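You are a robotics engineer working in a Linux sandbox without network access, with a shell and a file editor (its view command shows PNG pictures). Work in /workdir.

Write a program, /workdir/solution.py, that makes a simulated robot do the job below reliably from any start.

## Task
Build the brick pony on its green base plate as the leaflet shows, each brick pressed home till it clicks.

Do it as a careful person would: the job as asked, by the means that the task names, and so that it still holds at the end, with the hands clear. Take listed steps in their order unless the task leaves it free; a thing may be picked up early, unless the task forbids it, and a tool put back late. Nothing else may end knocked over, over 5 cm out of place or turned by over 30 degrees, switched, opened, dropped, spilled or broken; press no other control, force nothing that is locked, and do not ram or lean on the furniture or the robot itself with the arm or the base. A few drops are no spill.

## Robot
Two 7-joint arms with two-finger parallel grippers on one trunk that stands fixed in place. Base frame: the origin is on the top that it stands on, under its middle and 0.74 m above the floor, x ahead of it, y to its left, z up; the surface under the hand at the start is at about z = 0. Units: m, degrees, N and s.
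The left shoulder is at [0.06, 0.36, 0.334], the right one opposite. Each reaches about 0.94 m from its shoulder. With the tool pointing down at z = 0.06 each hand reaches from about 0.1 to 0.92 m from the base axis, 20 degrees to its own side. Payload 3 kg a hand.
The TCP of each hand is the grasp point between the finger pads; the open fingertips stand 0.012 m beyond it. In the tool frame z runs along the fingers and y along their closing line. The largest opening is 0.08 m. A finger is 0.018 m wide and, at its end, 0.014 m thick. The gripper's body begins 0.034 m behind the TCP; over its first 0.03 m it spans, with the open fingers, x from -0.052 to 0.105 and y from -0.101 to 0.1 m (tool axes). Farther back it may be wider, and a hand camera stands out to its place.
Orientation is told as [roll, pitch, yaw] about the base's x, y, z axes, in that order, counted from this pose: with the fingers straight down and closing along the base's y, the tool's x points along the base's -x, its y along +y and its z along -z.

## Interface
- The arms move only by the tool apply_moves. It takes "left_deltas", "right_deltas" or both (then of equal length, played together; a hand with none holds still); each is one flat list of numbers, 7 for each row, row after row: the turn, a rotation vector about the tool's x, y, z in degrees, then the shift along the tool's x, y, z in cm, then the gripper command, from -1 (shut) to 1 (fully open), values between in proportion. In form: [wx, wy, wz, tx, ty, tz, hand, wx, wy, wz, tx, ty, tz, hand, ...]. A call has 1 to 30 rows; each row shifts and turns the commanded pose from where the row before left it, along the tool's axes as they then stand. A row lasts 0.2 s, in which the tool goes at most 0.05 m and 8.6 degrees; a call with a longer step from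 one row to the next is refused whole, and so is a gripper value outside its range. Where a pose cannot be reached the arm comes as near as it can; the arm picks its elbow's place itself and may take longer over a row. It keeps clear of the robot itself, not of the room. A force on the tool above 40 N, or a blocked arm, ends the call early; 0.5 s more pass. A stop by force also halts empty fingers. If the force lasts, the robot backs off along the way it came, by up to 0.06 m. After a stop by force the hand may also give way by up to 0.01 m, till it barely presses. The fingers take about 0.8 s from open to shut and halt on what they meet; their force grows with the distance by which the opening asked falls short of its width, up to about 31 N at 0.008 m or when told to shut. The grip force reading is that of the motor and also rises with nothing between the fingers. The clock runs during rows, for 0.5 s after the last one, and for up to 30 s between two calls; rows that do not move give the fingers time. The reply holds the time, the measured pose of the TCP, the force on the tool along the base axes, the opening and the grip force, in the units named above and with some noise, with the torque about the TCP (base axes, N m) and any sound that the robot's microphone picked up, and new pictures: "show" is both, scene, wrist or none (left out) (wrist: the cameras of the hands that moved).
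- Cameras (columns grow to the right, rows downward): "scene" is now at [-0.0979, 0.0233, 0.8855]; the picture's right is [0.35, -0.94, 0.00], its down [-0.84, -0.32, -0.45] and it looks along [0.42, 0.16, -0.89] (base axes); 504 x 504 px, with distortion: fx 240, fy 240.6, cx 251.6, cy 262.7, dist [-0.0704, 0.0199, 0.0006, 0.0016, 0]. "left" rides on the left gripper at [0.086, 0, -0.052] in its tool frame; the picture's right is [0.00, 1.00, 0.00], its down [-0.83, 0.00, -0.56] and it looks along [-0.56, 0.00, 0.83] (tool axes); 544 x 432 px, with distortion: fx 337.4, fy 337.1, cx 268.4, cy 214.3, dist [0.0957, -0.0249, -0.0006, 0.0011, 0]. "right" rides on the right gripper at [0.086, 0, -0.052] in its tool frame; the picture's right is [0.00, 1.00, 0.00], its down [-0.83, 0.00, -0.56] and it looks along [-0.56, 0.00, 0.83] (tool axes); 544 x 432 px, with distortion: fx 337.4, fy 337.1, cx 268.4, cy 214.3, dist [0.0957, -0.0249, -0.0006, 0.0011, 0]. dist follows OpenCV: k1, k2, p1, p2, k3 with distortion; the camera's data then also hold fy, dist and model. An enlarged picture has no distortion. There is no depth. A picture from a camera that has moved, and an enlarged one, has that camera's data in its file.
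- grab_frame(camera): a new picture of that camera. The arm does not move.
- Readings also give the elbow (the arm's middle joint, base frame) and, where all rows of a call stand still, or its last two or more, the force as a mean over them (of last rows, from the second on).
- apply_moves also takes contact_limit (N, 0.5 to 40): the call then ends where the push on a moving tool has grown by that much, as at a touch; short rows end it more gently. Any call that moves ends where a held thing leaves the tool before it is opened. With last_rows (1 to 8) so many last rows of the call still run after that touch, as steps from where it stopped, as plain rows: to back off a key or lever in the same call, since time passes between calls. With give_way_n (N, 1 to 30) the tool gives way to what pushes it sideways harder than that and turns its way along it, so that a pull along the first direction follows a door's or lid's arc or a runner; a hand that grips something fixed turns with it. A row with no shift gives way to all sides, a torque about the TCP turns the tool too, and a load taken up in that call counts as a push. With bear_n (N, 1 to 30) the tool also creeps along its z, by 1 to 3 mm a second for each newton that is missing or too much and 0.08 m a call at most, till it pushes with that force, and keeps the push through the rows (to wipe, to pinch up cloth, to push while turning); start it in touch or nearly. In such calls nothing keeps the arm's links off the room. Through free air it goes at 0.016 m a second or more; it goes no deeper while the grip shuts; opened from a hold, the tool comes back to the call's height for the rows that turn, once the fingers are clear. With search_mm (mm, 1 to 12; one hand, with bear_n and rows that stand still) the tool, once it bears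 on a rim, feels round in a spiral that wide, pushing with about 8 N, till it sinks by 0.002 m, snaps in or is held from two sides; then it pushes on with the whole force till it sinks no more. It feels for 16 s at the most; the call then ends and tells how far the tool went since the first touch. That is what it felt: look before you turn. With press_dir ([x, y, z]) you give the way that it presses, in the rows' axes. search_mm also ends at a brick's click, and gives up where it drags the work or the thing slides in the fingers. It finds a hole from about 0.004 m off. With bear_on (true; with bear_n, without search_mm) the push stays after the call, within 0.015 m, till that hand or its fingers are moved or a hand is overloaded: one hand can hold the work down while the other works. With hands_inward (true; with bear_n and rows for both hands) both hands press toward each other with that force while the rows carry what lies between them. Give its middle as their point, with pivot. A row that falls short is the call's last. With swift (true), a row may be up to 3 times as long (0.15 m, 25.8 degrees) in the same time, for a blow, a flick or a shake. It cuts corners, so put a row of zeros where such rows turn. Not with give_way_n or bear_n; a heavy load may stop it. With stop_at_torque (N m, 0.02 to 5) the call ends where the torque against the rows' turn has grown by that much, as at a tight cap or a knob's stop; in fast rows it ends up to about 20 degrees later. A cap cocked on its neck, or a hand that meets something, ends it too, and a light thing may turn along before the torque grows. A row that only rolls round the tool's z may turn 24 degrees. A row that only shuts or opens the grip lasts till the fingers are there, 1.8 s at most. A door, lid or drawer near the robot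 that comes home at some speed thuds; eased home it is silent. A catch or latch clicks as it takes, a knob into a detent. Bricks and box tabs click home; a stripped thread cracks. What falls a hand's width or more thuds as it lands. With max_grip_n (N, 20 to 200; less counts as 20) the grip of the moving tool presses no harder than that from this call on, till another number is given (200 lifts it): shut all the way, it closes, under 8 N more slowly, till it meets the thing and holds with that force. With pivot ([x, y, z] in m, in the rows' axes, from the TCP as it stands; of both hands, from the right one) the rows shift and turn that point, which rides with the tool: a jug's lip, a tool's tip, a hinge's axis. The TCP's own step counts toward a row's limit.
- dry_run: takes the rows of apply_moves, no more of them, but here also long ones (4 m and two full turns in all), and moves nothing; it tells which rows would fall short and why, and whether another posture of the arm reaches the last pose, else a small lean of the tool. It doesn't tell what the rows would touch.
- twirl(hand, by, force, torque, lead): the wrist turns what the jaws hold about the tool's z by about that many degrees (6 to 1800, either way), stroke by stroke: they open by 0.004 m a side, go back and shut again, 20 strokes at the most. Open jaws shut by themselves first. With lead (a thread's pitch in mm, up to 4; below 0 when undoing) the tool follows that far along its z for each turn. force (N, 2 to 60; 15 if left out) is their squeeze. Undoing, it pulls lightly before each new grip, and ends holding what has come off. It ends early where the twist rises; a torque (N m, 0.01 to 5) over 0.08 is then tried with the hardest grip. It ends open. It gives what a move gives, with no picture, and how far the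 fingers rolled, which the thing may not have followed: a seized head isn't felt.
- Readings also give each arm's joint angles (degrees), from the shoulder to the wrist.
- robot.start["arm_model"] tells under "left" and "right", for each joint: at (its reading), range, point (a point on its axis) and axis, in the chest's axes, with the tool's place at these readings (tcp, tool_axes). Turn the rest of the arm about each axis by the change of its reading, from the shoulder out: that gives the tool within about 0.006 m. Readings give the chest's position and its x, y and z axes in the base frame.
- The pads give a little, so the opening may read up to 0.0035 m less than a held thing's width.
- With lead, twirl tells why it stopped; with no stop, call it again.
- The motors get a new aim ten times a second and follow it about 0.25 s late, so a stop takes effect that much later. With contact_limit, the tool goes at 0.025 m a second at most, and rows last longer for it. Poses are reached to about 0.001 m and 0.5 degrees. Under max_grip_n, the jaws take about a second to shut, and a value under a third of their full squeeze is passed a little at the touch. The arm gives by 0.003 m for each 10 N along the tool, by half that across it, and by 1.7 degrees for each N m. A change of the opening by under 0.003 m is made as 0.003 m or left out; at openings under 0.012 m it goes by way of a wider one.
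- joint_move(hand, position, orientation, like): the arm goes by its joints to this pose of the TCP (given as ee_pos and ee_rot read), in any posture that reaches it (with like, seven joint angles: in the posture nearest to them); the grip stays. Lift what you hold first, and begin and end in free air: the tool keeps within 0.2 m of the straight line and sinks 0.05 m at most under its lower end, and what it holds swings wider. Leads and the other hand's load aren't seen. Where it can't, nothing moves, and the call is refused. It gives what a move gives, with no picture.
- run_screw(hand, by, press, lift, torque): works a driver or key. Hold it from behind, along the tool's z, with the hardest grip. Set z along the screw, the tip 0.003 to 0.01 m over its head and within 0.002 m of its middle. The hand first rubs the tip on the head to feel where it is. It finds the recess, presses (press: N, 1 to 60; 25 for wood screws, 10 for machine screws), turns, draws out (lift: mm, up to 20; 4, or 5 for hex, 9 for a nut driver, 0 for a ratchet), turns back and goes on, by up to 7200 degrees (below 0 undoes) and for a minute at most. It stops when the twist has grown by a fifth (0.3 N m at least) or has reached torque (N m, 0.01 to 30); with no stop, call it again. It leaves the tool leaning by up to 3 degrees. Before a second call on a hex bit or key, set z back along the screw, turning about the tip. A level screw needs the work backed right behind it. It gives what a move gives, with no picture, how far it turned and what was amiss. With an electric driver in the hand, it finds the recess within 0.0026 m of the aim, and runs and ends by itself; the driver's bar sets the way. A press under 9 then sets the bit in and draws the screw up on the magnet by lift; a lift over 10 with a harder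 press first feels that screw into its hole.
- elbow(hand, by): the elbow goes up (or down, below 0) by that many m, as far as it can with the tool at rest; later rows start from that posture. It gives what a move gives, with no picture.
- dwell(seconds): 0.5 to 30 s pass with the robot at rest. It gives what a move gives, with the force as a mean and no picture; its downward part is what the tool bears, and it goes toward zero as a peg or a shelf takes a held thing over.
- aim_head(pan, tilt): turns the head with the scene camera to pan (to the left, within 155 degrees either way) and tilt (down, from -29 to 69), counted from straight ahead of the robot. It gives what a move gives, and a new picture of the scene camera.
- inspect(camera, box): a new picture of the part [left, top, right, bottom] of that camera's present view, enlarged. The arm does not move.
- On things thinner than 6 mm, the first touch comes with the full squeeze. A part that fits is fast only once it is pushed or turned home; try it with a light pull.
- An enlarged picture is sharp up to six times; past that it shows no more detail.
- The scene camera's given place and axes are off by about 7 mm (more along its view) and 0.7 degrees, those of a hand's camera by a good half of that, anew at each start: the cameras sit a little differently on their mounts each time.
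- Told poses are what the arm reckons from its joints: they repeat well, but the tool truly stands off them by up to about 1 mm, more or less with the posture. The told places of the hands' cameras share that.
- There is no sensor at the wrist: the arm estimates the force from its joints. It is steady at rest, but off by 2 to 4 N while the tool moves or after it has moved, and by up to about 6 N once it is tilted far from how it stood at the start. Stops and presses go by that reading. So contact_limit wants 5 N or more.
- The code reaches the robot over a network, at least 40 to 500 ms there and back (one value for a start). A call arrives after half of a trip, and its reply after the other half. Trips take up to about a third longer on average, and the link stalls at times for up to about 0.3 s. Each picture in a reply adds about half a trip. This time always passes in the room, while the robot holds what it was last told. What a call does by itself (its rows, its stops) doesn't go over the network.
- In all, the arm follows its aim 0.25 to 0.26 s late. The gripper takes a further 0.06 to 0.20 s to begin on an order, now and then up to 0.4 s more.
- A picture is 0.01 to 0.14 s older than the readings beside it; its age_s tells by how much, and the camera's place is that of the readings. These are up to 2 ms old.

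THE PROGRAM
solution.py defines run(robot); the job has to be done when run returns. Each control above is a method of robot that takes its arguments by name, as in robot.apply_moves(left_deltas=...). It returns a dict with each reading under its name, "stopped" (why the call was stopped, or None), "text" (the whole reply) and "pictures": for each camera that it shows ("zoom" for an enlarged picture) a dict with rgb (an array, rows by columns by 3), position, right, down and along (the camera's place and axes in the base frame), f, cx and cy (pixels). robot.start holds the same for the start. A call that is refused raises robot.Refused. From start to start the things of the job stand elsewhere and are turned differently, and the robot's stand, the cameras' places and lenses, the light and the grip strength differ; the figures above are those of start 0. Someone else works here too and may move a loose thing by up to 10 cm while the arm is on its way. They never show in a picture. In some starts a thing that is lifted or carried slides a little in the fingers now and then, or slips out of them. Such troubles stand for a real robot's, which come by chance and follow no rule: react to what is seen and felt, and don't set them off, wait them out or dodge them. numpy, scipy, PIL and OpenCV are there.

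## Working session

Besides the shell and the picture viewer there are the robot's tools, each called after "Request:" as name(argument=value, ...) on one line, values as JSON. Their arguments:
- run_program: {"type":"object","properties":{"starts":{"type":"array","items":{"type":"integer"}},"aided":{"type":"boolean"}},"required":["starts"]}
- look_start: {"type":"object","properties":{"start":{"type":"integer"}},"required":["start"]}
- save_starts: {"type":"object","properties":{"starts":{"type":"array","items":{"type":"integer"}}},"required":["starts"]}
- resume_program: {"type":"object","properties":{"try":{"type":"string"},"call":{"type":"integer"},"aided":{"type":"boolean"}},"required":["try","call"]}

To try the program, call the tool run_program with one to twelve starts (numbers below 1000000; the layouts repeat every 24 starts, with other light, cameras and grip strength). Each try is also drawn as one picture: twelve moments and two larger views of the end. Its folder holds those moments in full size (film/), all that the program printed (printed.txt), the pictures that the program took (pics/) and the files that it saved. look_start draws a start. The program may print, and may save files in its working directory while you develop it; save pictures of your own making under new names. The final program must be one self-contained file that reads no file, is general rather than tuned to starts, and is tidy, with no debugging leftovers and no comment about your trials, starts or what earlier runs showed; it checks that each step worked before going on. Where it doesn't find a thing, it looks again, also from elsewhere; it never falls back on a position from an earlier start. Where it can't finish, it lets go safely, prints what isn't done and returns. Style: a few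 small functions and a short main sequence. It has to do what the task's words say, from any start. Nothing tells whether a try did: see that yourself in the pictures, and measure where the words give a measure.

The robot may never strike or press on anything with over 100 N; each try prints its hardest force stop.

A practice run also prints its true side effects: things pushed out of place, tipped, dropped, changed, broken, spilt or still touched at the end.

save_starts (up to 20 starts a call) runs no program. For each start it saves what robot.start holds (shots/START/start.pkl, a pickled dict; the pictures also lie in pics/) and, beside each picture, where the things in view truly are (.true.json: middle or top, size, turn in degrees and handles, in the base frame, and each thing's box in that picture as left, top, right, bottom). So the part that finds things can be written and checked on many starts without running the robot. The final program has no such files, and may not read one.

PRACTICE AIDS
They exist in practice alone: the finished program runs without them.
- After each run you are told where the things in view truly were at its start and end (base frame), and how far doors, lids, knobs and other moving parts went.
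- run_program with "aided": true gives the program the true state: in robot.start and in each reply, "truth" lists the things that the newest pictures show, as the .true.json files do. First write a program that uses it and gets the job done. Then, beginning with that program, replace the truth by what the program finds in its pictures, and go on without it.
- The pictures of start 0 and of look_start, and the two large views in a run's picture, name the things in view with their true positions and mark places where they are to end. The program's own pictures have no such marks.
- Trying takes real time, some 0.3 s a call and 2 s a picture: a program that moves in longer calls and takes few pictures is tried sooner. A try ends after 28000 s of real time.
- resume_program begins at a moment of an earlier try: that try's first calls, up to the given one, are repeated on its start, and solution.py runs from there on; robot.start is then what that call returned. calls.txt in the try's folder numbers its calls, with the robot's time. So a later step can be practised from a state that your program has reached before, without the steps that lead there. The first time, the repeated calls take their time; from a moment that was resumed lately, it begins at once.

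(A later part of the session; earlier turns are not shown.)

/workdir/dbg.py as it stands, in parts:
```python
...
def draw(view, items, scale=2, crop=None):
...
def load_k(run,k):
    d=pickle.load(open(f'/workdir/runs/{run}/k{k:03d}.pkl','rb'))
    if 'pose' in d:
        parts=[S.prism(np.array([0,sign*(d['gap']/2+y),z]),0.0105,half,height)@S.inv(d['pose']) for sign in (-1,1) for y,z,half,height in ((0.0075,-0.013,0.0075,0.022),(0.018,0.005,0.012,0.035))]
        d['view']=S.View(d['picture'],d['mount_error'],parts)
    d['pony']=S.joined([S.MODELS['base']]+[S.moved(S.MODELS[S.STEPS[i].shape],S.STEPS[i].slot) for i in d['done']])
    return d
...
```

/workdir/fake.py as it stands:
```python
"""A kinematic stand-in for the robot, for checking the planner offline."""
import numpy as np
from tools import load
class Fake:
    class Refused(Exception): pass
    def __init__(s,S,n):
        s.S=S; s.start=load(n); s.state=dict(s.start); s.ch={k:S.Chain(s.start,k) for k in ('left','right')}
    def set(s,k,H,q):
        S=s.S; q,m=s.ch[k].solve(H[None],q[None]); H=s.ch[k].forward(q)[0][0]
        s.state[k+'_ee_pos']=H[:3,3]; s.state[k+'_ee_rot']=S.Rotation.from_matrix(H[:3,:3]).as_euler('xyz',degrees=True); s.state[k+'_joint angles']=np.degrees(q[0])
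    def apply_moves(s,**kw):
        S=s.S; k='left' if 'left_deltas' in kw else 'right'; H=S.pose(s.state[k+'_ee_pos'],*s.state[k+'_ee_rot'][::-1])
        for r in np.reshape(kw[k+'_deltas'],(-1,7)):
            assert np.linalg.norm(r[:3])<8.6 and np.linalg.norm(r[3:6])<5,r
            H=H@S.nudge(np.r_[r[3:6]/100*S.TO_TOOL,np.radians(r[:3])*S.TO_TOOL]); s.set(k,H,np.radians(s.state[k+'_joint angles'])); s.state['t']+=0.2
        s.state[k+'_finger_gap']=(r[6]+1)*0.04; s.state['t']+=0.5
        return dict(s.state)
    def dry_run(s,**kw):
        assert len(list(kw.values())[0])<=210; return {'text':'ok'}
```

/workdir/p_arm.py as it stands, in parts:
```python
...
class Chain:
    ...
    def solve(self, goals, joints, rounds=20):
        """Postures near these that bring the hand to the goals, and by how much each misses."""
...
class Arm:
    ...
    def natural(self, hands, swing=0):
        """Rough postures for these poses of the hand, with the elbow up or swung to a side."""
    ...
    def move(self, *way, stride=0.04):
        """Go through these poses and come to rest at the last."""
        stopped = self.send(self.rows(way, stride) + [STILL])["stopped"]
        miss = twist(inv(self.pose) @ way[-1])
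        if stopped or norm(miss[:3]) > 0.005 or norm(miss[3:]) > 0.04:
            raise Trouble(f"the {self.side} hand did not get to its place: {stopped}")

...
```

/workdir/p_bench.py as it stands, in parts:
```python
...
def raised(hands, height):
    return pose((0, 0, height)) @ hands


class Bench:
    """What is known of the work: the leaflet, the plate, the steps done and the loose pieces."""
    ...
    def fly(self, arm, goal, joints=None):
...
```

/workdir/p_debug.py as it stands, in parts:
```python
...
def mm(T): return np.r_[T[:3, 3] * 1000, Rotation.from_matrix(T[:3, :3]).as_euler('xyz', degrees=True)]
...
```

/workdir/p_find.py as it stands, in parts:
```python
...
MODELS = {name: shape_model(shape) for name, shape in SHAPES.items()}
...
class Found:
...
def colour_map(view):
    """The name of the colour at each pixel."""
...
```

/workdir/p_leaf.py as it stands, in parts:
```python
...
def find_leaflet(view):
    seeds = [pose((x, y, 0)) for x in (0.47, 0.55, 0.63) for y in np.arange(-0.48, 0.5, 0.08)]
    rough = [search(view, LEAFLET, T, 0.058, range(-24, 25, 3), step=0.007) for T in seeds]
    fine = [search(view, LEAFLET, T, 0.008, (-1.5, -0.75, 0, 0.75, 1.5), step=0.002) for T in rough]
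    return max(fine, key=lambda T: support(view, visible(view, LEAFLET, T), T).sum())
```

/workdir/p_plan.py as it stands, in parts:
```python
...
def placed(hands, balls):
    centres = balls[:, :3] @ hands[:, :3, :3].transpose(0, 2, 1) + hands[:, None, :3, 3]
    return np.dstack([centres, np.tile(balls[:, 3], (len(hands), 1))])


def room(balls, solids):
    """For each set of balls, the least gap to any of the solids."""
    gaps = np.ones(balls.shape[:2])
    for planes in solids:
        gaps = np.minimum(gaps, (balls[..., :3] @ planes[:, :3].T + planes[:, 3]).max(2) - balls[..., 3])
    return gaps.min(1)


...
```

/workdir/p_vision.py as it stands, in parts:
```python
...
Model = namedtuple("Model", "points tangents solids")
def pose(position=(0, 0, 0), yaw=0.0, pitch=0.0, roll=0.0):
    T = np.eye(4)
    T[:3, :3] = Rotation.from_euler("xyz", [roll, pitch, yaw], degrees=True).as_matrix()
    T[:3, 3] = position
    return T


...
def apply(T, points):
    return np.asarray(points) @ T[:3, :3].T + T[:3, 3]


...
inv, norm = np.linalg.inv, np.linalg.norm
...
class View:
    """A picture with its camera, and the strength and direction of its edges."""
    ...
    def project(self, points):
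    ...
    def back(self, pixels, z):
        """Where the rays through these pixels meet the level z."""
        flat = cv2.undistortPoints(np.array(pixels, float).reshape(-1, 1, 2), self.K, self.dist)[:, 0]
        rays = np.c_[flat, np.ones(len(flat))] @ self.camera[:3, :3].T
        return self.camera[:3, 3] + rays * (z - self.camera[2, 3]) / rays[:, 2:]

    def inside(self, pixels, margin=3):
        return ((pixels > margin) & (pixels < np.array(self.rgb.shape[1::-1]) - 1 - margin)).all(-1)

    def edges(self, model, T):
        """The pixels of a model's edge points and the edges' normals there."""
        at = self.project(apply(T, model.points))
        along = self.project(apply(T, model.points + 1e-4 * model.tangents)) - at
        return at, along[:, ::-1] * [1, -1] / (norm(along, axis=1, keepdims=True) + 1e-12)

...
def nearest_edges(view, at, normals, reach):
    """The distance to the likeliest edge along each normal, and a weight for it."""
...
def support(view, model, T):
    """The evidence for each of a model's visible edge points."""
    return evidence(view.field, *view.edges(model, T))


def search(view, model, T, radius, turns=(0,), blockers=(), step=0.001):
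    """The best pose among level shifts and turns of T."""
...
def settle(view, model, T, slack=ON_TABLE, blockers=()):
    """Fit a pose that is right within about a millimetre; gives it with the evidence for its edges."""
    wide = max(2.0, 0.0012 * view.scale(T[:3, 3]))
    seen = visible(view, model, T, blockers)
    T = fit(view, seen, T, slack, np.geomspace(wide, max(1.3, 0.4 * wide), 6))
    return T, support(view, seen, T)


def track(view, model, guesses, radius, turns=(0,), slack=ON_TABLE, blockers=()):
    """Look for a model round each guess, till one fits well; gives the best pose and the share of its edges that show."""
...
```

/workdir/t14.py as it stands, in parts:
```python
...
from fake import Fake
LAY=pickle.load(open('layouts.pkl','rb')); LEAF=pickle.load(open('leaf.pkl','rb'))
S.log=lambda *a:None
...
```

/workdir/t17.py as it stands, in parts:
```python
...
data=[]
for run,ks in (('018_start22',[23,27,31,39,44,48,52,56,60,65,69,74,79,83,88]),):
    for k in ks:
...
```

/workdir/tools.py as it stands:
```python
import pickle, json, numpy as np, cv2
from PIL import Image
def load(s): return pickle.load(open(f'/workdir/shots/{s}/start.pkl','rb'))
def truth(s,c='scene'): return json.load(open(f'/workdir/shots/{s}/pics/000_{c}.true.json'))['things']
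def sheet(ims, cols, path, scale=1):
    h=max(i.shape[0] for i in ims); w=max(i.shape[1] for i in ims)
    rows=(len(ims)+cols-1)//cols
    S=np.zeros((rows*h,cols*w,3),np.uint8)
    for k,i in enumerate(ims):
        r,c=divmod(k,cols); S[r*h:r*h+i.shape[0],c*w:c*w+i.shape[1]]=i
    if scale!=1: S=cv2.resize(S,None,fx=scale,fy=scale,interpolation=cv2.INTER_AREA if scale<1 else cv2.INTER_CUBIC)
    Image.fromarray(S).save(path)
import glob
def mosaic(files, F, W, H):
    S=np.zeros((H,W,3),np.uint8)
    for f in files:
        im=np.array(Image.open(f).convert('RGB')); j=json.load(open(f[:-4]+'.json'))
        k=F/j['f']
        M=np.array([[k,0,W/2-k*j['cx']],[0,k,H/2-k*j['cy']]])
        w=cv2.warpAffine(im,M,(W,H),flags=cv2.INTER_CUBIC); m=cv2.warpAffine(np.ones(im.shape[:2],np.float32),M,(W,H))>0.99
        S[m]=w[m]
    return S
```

View /workdir/v/show.png

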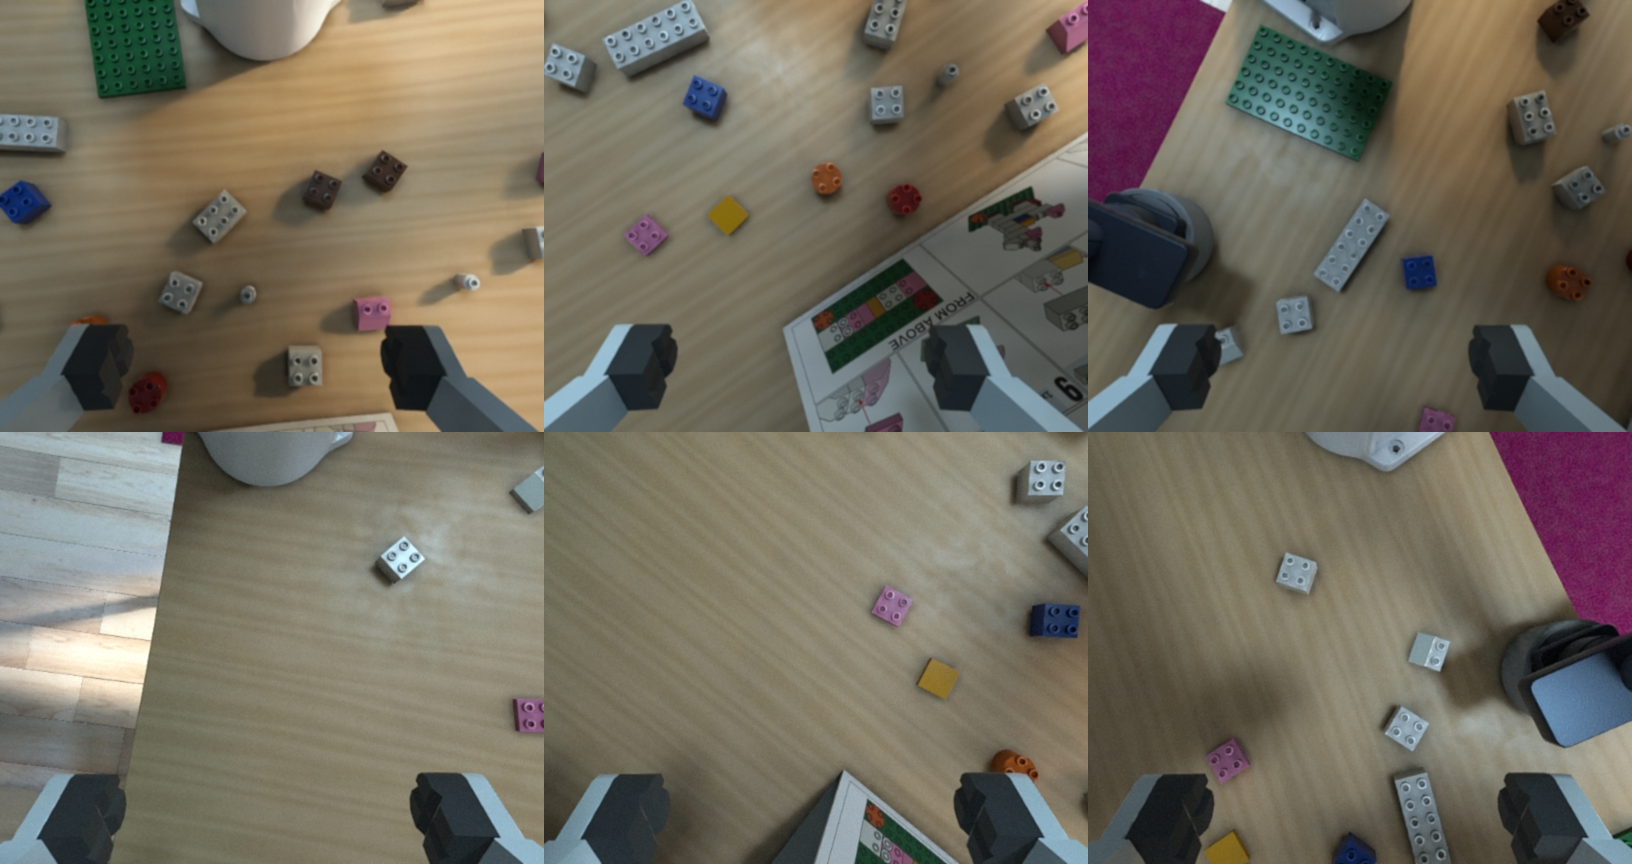

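```bash
cd /workdir && export OMP_NUM_THREADS=1 && python - <<'EOF'
from dbg import *
d=load_k('019_start0',6); v=d['view']; col=S.colour_map(v)
pal={'wood':(120,90,50),'white':(255,255,255),'pink':(255,150,200),'blue':(0,0,255),'brown':(60,30,0),'red':(255,0,0),'orange':(255,128,0),'yellow':(255,255,0),'green':(0,255,0)}
im=np.zeros(col.shape+(3,),np.uint8)
for k,c in pal.items(): im[col==k]=c
ims=[im]
for k in (20,21,22,25,26): ims.append(load_k('019_start22',k)['picture']['rgb'])
sheet(ims,3,'v/a.png')
mask = cv2.morphologyEx((col == 'green').astype(np.uint8), cv2.MORPH_CLOSE, np.ones((3, 3)))
n, labels, stats, _ = cv2.connectedComponentsWithStats(cv2.morphologyEx(mask, cv2.MORPH_OPEN, np.ones((4, 4))))
print(stats)
blob=labels==1+stats[1:,4].argmax()
px=np.argwhere(blob)[:,::-1]; T=S.pose(np.r_[v.back(px[::7],0.004).mean(0)[:2],0]); print(S.mm(T))
m=S.MODELS['base']
T=S.search(v,m,T,0.018,np.arange(0,180,1.8),(),0.0015); print(S.mm(T))
T,votes=S.settle(v,m,S.settle(v,m,T)[0]); print(S.mm(T),votes.mean())
T,votes=S.settle(v,m,S.settle(v,m,T,S.FREE)[0],S.FREE); print(S.mm(T),votes.mean())
for k in (21,22,25,26): d=load_k('019_start22',k); print(k,S.mm(d['pose']),S.mm(d['plate']),d['load'] and S.mm(d['load'][1]))
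EOF
```

```text
[[     0      0    544    432 223890]
 [   140     26    164    135  11035]
 [   202    104     10     10     83]]
[ 74.53 209.55   0.     0.     0.     0.  ]
[ 73.03 205.05   0.     0.     0.     0.  ]
[ 74.03 204.28  -0.    -0.    -0.     0.36] 0.4267992408066114
[ 70.2  207.85 -11.64   1.39   1.54   0.84] 0.4197879273076266
21 [334.9 -16.4  54.9   0.   -0.1  42.3] [402.7    3.45  -0.     0.     0.    42.27] [ -0.33   0.   -17.7   -0.1   -0.2    0.02]
22 [329.9 -16.3  31.9   0.5   0.3  41.3] [398.92   1.62   0.     0.     0.    41.22] [ -0.03   0.24 -17.96  -0.33  -0.11  -0.07]
25 [468.1  18.9  55.9   0.3   0.4  41.5] [399.85   1.76  -0.     0.     0.    41.27] [  0.88   0.   -17.2   -0.3   -0.3   -0.28]
26 [469.   17.9  80.7  -0.7  -0.1  41.3] [400.17   0.36  -0.     0.     0.    41.5 ] [  1.91   0.07 -17.86  -0.39  -0.02   0.19]
```

View /workdir/v/a.png

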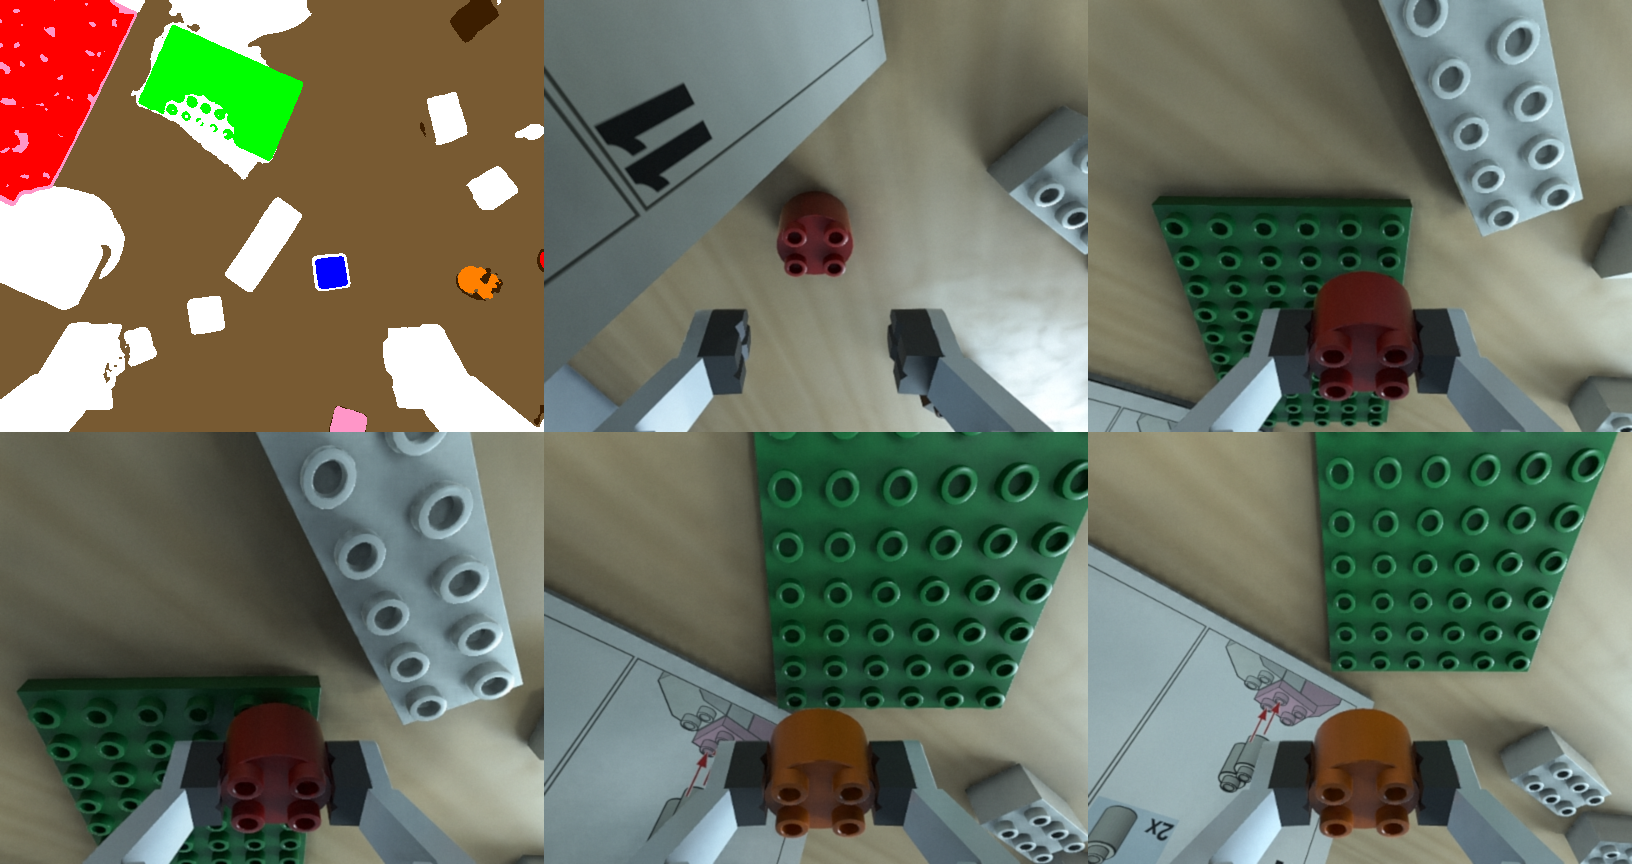

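```bash
cd /workdir && export OMP_NUM_THREADS=1 && python - <<'EOF'
from dbg import *
ims=[]
d=load_k('019_start22',1); v=S.View(d['picture']); T=S.find_leaflet(v); print(S.mm(T), S.mm(pickle.load(open('leaf.pkl','rb'))[22]))
ims.append(draw(v,[(v.edges(S.LEAFLET,T)[0],)],1))
for k in (5,20,25,26):
    d=load_k('019_start22',k); v=d['view']; ims.append(draw(v,[(v.edges(S.LEAFLET,T)[0],)],1))
    if k==25:
        print(v.back([(0,160),(230,270)],0))
        H=S.raised(d['pose'],-0.025); print('room',S.room(S.placed(H[None],S.HAND),d['upright']))
sheet(ims,3,'v/a.png')
EOF
sed -n 95,130p runs/019_start22/calls.txt | tr '\n' ';'
```

```text
[548.   -31.     0.     0.     0.     0.75] [550.  -31.    0.    0.    0.    1.5]
[[ 0.51 -0.08  0.  ]
 [ 0.49  0.02  0.  ]]
room [0.04]
95 206.6 s grab_frame;96 206.9 s dry_run;97 209.1 s apply_moves;98 210.6 s apply_moves;99 212.0 s apply_moves;100 212.2 s dry_run;101 217.6 s apply_moves;102 217.7 s grab_frame;103 219.5 s apply_moves;104 220.7 s apply_moves;105 222.1 s apply_moves;106 222.2 s grab_frame;107 223.5 s dry_run;108 230.1 s apply_moves;109 231.2 s apply_moves;110 233.2 s apply_moves;111 234.2 s apply_moves;112 235.6 s apply_moves;113 236.2 s dry_run;114 239.5 s apply_moves;115 239.6 s grab_frame;116 239.9 s dry_run;117 242.1 s apply_moves;118 243.3 s apply_moves;119 244.7 s apply_moves;120 245.0 s dry_run;121 250.4 s apply_moves;122 250.4 s grab_frame;123 252.4 s apply_moves;124 252.5 s grab_frame;125 253.6 s apply_moves;126 254.6 s apply_moves;127 255.6 s apply_moves;128 256.6 s apply_moves;129 257.6 s apply_moves;130 258.6 s apply_moves;
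```

View /workdir/v/a.png

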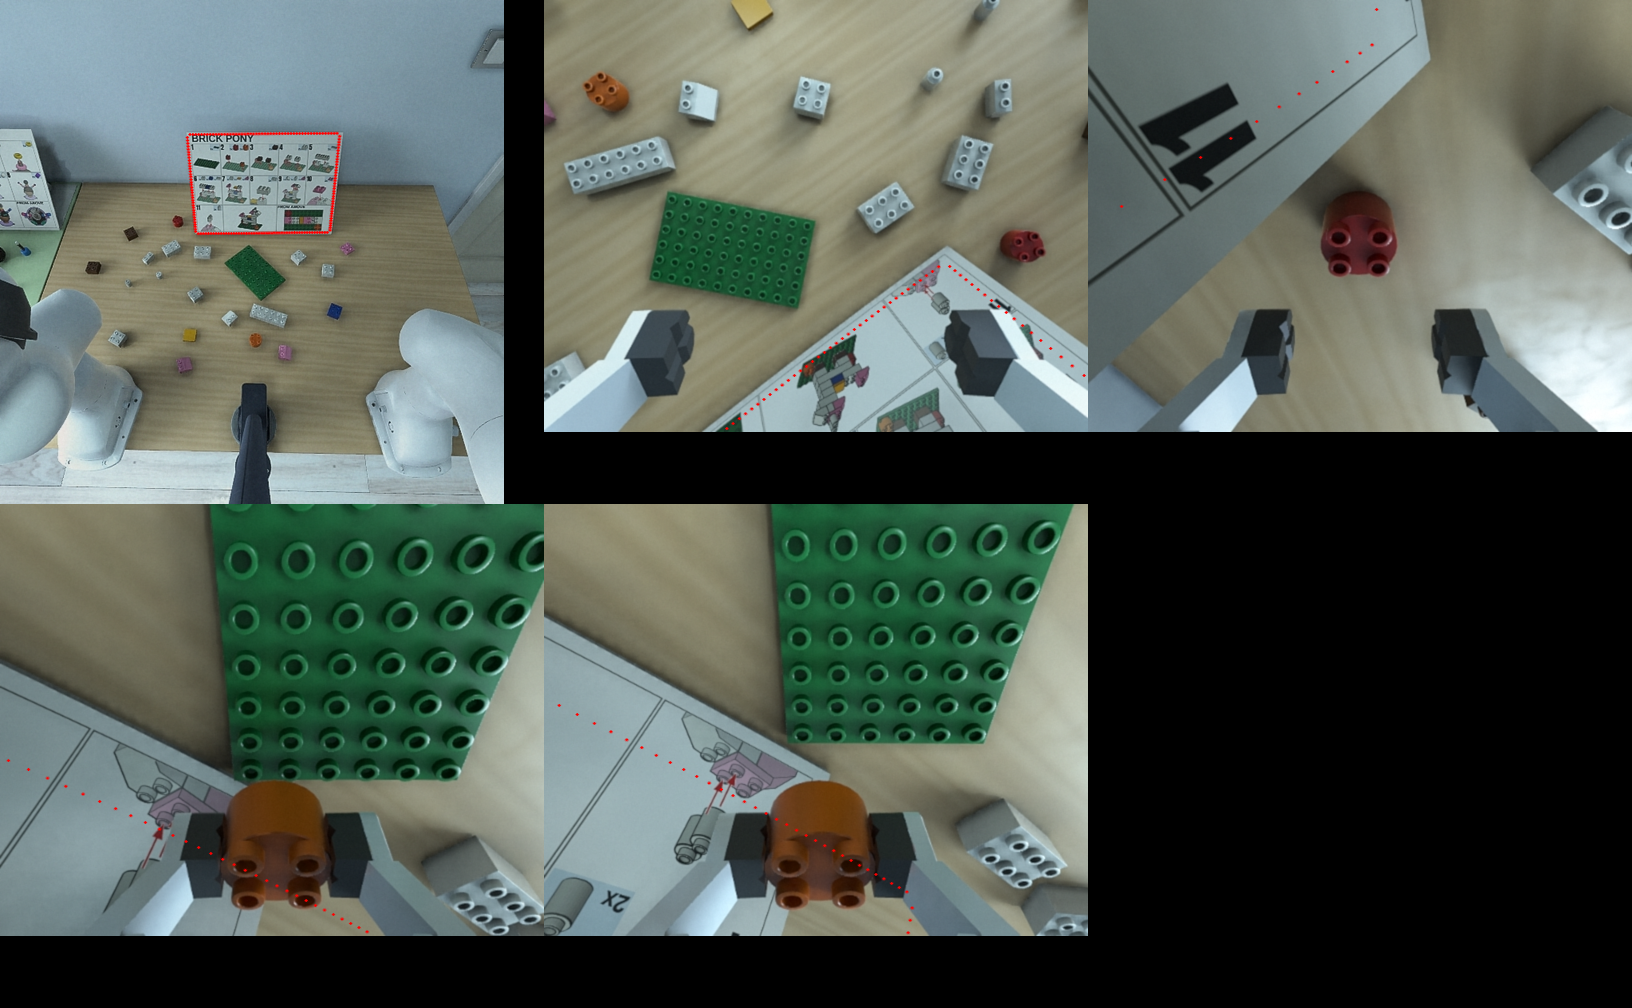

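```bash
cd /workdir && export OMP_NUM_THREADS=1 && python - <<'EOF'
from dbg import *
ims=[]
T=pickle.load(open('leaf.pkl','rb'))[22]
for k in (12,13,14,15,16,17,18,19):
    d=load_k('019_start22',k); v=d['view']; ims.append(draw(v,[(v.edges(S.LEAFLET,T)[0],)],1)); print(k,d['side'],S.mm(d['pose']))
sheet(ims,4,'v/a.png',0.75)
ims=[np.array(Image.open(f).convert('RGB')) for f in sorted(glob.glob('runs/019_start22/film/*'))[2:6]]; print(sorted(glob.glob('runs/019_start22/film/*'))[2:6], ims[0].shape)
sheet(ims,2,'v/b.png')
EOF
sed -n 58,80p runs/019_start22/calls.txt | tr '\n' ';'
```

```text
12 right [393.2  30.6 109.1  -0.    0.1 -67.7]
13 right [444.2  19.7 104.8   0.   35.2  16.8]
14 right [398.  -16.9 109.4  -0.2   0.1  76.8]
15 right [426.6  -0.5 110.2  -0.1  -0.2 161.8]
16 left [ 428.2   13.5  108.5   -0.1    0.3 -160.9]
17 left [412.9 -37.1 104.6  -0.1  35.1 -76.2]
18 left [379.3  11.2 109.6   0.1   0.  -15.9]
19 left [393.4 -19.7 110.1   0.    0.2  68.7]
['runs/019_start22/film/02_69s.png', 'runs/019_start22/film/03_111s.png', 'runs/019_start22/film/04_181s.png', 'runs/019_start22/film/05_257s.png'] (400, 640, 3)
58 131.0 s apply_moves;59 136.0 s apply_moves;60 136.1 s grab_frame;61 137.6 s dry_run;62 142.8 s apply_moves;63 142.9 s grab_frame;64 143.6 s dry_run;65 148.8 s apply_moves;66 148.9 s grab_frame;67 150.4 s dry_run;68 156.8 s apply_moves;69 156.9 s grab_frame;70 170.0 s dry_run;71 176.6 s apply_moves;72 178.2 s apply_moves;73 178.2 s grab_frame;74 178.6 s dry_run;75 180.8 s apply_moves;76 182.4 s apply_moves;77 183.8 s apply_moves;78 184.1 s dry_run;79 189.9 s apply_moves;80 190.0 s grab_frame;
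```

View /workdir/v/a.png

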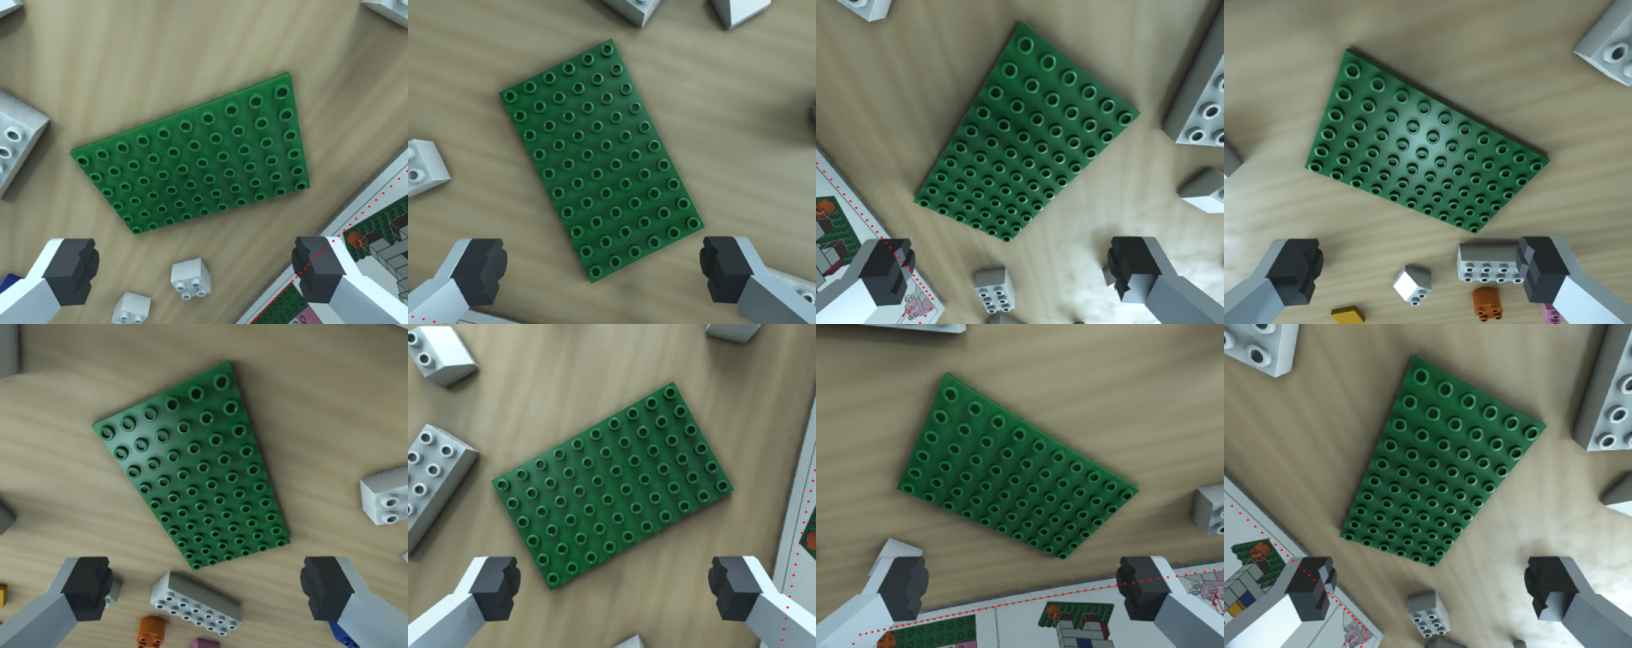

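View /workdir/v/b.png

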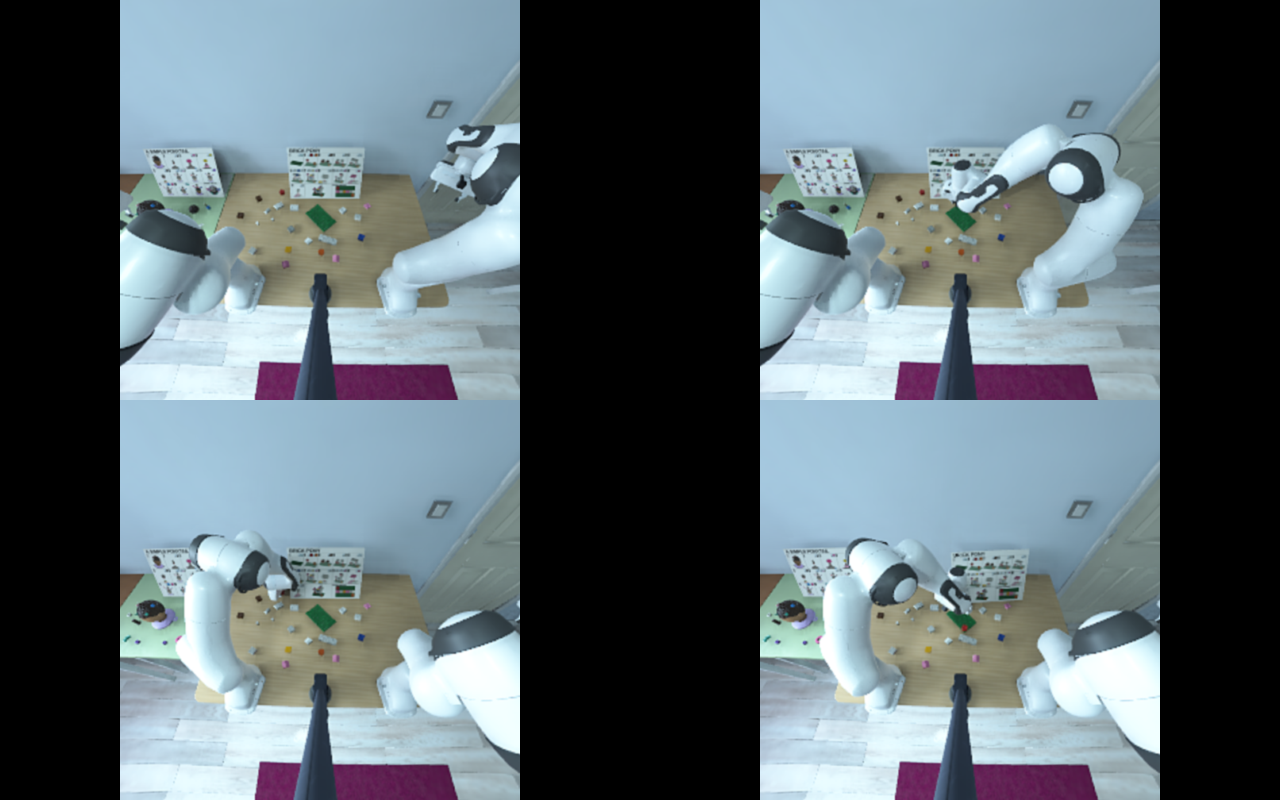

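```bash
cd /workdir && export OMP_NUM_THREADS=1 && python - <<'EOF'
from dbg import *
from fake import Fake
S.log=lambda *a:None
run='019_start22'
T=pickle.load(open('leaf.pkl','rb'))[22]
# true leaflet pose from wrist views
for k in (5,12,14,18,19,20,25,26,29,33):
    d=load_k(run,k); v=d['view']
    best=S.track(v,S.LEAFLET,[T] if k<25 else [S.pose((0.51,-0.13,0),10),S.pose((0.52,-0.17,0),10)],0.03,range(-6,7,1))
    print(k, best[0] is not None and S.mm(best[0]), '%.2f'%best[1])
d=load_k(run,20); b=S.Bench(Fake(S,22)); b.upright=d['upright']; b.plate=d['plate']; b.plate_known=True
b.loose=[S.Found(*p) for p in d['loose'] if p[0]!='red']; arm=b.arms[0]; b.arms[1].parked=True
H=d['pose']; arm.joints=arm.chain.solve(H[None],arm.natural(H[None]))[0][0]; arm.pose=H; arm.gap=0.03
d2=load_k(run,21); arm.load=S.Found('red','round',d2['load'][1],1)
ways=[]; arm.move=lambda *w,**k: ways.extend(w); arm.can_follow=lambda w:True
b.fly(arm,d2['pose'])
for w in ways: print(S.mm(w), S.room(S.placed(w[None],S.HAND),b.upright[1:]))
EOF
```

```text
5 [534.89 -17.78   0.    -0.    -0.     0.65] 0.98
12 [533.7  -31.68  -0.     0.     0.     0.92] 0.89
14 [541.68 -22.27   0.    -0.    -0.     0.75] 0.97
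18 [536.94 -26.07  -0.     0.     0.     0.82] 0.94
19 [533.5  -26.04   0.     0.     0.     0.51] 0.87
20 False 0.00
25 [ 511.17 -147.16    0.     -0.     -0.      5.2 ] 0.57
26 [ 516.25 -176.07   -0.     -0.     -0.      4.82] 0.80
29 [ 511.32 -157.9     0.     -0.      0.      3.68] 0.23
33 False 0.00
[576.47 246.13  98.71   0.1    0.1   73.4 ] [0.02]
[577.5  245.9  129.18   0.1    0.1   73.4 ] [0.02]
[576.47 246.13 159.66   0.1    0.1   73.4 ] [0.02]
[573.4 246.8 190.    0.1   0.1  73.4] [0.02]
[573.4 246.8 190.    0.1   0.1  73.4] [0.02]
[540.91 178.11 190.     0.09   0.05  67.18] [0.04]
[499.4  116.43 190.     0.07   0.    60.96] [0.08]
[450.23  62.88 190.     0.05  -0.04  54.74] [0.12]
[394.86  18.39 190.     0.03  -0.07  48.52] [0.18]
[334.9 -16.4 190.   -0.   -0.1  42.3] [0.23]
[334.9 -16.4 190.   -0.   -0.1  42.3] [0.23]
[337.54 -20.02 156.41  -0.    -0.1   42.3 ] [0.21]
[338.43 -21.24 122.52  -0.    -0.1   42.3 ] [0.2]
[337.54 -20.03  88.6   -0.    -0.1   42.3 ] [0.18]
[334.9 -16.4  54.9   0.   -0.1  42.3] [0.16]
```

```bash
cd /workdir && export OMP_NUM_THREADS=1
python - <<'EOF'
from dbg import *
ims=[]
for run,k in (('019_start22',5),('019_start19',10),('019_start3',24),('019_start22',20)):
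    d=load_k(run,k); print(d['gap']); im=d['picture']['rgb']
    x0=0 if d['gap']>0.07 else 60
    ims.append(cv2.resize((255*(im[290:432,x0:x0+200]/255.)**0.6).astype(np.uint8),None,fx=4,fy=4,interpolation=cv2.INTER_CUBIC))
sheet(ims,2,'v/a.png')
EOF
```

```text
0.08
0.0799
0.0437
0.0441
```

View /workdir/v/a.png

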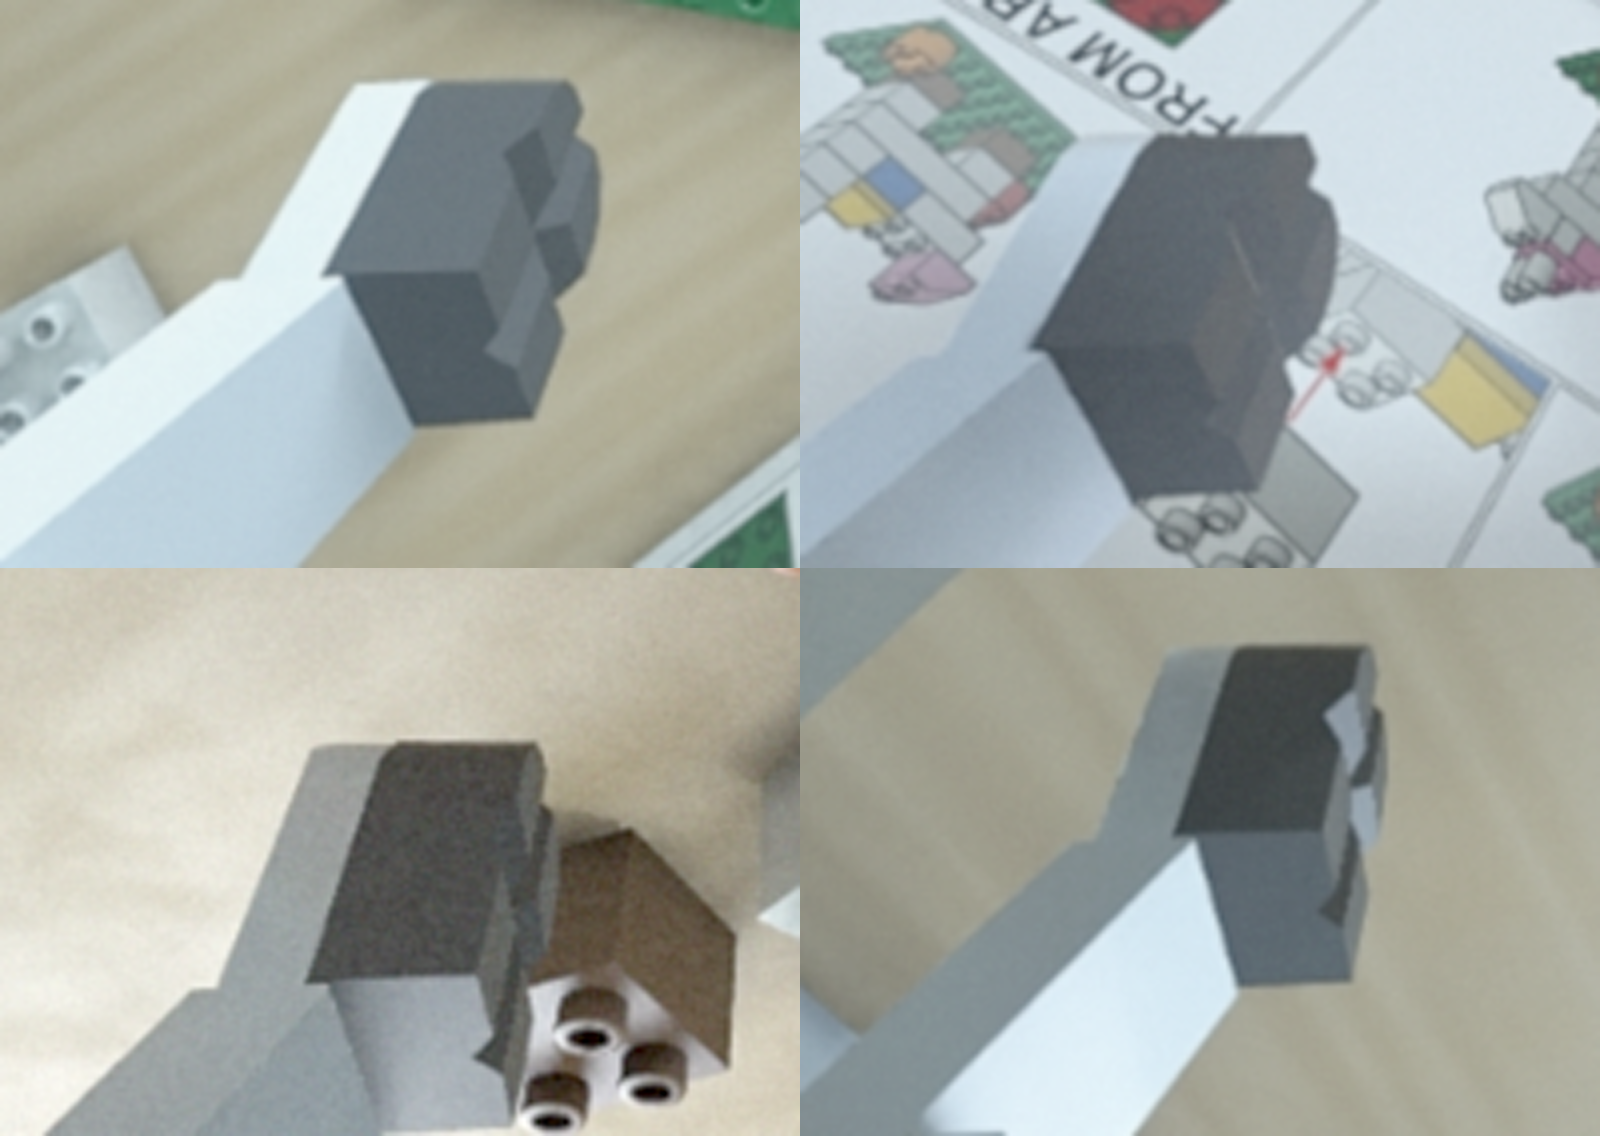

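```bash
cd /workdir && export OMP_NUM_THREADS=1 && cat > t19.py <<'EOF'
# fit the finger's edge model from calibrated pictures
from dbg import *
import os
np.set_printoptions(suppress=True,precision=2,linewidth=170)
RUNS=['018_start17','018_start22','019_start22','019_start19','019_start3']
data=[]
for run in RUNS:
    ds=[pickle.load(open(f,'rb')) for f in sorted(glob.glob(f'runs/{run}/k*.pkl'))[1:]]
    ds=[d for d in ds if 'pose' in d]
    for side in ('left','right'):
        mine=[d for d in ds if d['side']==side]
        cal=[d['mount_error'] for d in mine if abs(d['mount_error']-np.eye(4)).max()>1e-9]
        if not cal or (run,side)==('018_start22','left'): continue
        for d in [d for d in mine if d['load'] is None][:22]:
            data.append((run,side,d['gap'],d['pose'],S.View(d['picture'],cal[0]),cal[0]))
print(len(data),S.Counter((r,s) for r,s,*_ in data))
d=load_k('019_start22',5); v=S.View(d['picture'],load_k('019_start22',20)['mount_error']); v.camera=S.inv(d['pose'])@v.camera
def back(px,x):
    p=(np.array(px)+0.5)/4-0.5+[0,290]
    f=cv2.undistortPoints(p.reshape(1,1,2),v.K,v.dist)[0,0]; r=v.camera[:3,:3]@np.r_[f,1]; o=v.camera[:3,3]
    q=o+r*(x-o[0])/r[0]; q[1]=abs(q[1])-0.04; return q
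n,f=-0.009,0.009
V={'A':((358,84),n),'B':((428,82),n),'C':((568,81),n),'D':((325,273),n),'E':((478,271),n),'F':((532,417),f),'G':((413,427),f),'H':((343,277),n),'I':((242,278),n),'J':((218,282),n),'K':((20,418),n),'L':((20,545),n),'M':((305,560),f)}
X=np.array([back(*p) for p in V.values()]); names=list(V)
for k,x in zip(names,X): print(k,x*1000)
SEG=['AC','BD','DE','FG','GH','AI','JK','HL','GM']
def model(X,gap):
    pts,tan=[],[]
    for sg in (-1,1):
        for a,b in SEG:
            p,q=[(X[names.index(c)]+[0,gap/2,0])*[1,sg,1] for c in (a,b)]
            t=np.linspace(0.12,0.88,8)[:,None]; pts.append(p+t*(q-p)); tan.append(np.tile((q-p)/S.norm(q-p),(8,1)))
    return S.Model(np.concatenate(pts),np.concatenate(tan),np.zeros((0,18,4)))
X0=X.copy()
for it,reach in enumerate((4,3,2,2,1.5,1.5,1.5)):
    obs=[]
    for run,side,gap,H,view,cal in data:
        at,nr=view.edges(model(X,gap),H); miss,w=S.nearest_edges(view,at,nr,reach); w=w*view.inside(at)
        obs.append((at+miss[:,None]*nr,nr,w))
    def res(x):
        Y=x.reshape(-1,3)/1000
        return np.concatenate([(((view.project(S.apply(H,model(Y,gap).points))-tg)*nr).sum(1)*np.sqrt(w)) for (run,side,gap,H,view,cal),(tg,nr,w) in zip(data,obs)]+[(x-X0.ravel()*1000)*1.0])
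    r=S.least_squares(res,X.ravel()*1000,loss='cauchy',f_scale=0.5,max_nfev=3); X=r.x.reshape(-1,3)/1000
    print(it,np.median(abs(r.fun)),flush=True)
for k,x in zip(names,X): print(k,x*1000)
e=np.array([S.support(view,model(X,gap),H) for run,side,gap,H,view,cal in data]).reshape(len(data),2,len(SEG),8)
print(dict(zip(SEG,e.mean((0,1,3)).round(2))))
pickle.dump((names,X,SEG),open('finger.pkl','wb'))
EOF
timeout 570 python t19.py
```

```text
113 Counter({('019_start22', 'left'): 22, ('019_start19', 'left'): 22, ('019_start3', 'left'): 22, ('019_start19', 'right'): 16, ('018_start22', 'right'): 11, ('019_start22', 'right'): 11, ('018_start17', 'right'): 9})
A [-9.   13.55 -9.67]
B [-9.    8.65 -9.69]
C [-9.   -1.36 -9.49]
D [-9.    8.92  5.21]
E [-9.   -0.53  5.41]
F [9.   0.15 4.71]
G [9.   8.17 5.12]
H [-9.    7.68  5.53]
I [-9.   13.86  5.36]
J [-9.   15.18  5.57]
K [-9.   21.72 13.56]
L [-9.   17.37 20.28]
M [ 9.   11.52 13.28]
0 1.1098934004341536
1 0.656610225975473
2 0.3604831096976026
3 0.43119707742119273
4 0.37992084268410675
5 0.4330160852408907
6 0.4010130532758602
A [-9.11 14.06 -9.32]
B [-8.76  9.42 -9.69]
C [-10.37  -1.33  -8.07]
D [-9.13  9.29  5.96]
E [-13.48  -0.48   8.48]
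F [-1.44  0.21 10.83]
G [8.97 8.05 5.82]
H [-8.98  7.97  6.18]
I [-9.03 14.25  5.35]
J [-8.98 15.21  5.55]
K [  1.71  -5.81 -41.03]
L [-10.33   8.15   8.13]
M [ 9.06 11.65 13.22]
{'AC': np.float64(0.82), 'BD': np.float64(0.98), 'DE': np.float64(0.58), 'FG': np.float64(0.62), 'GH': np.float64(0.88), 'AI': np.float64(0.87), 'JK': np.float64(0.05), 'HL': np.float64(0.38), 'GM': np.float64(0.57)}
```

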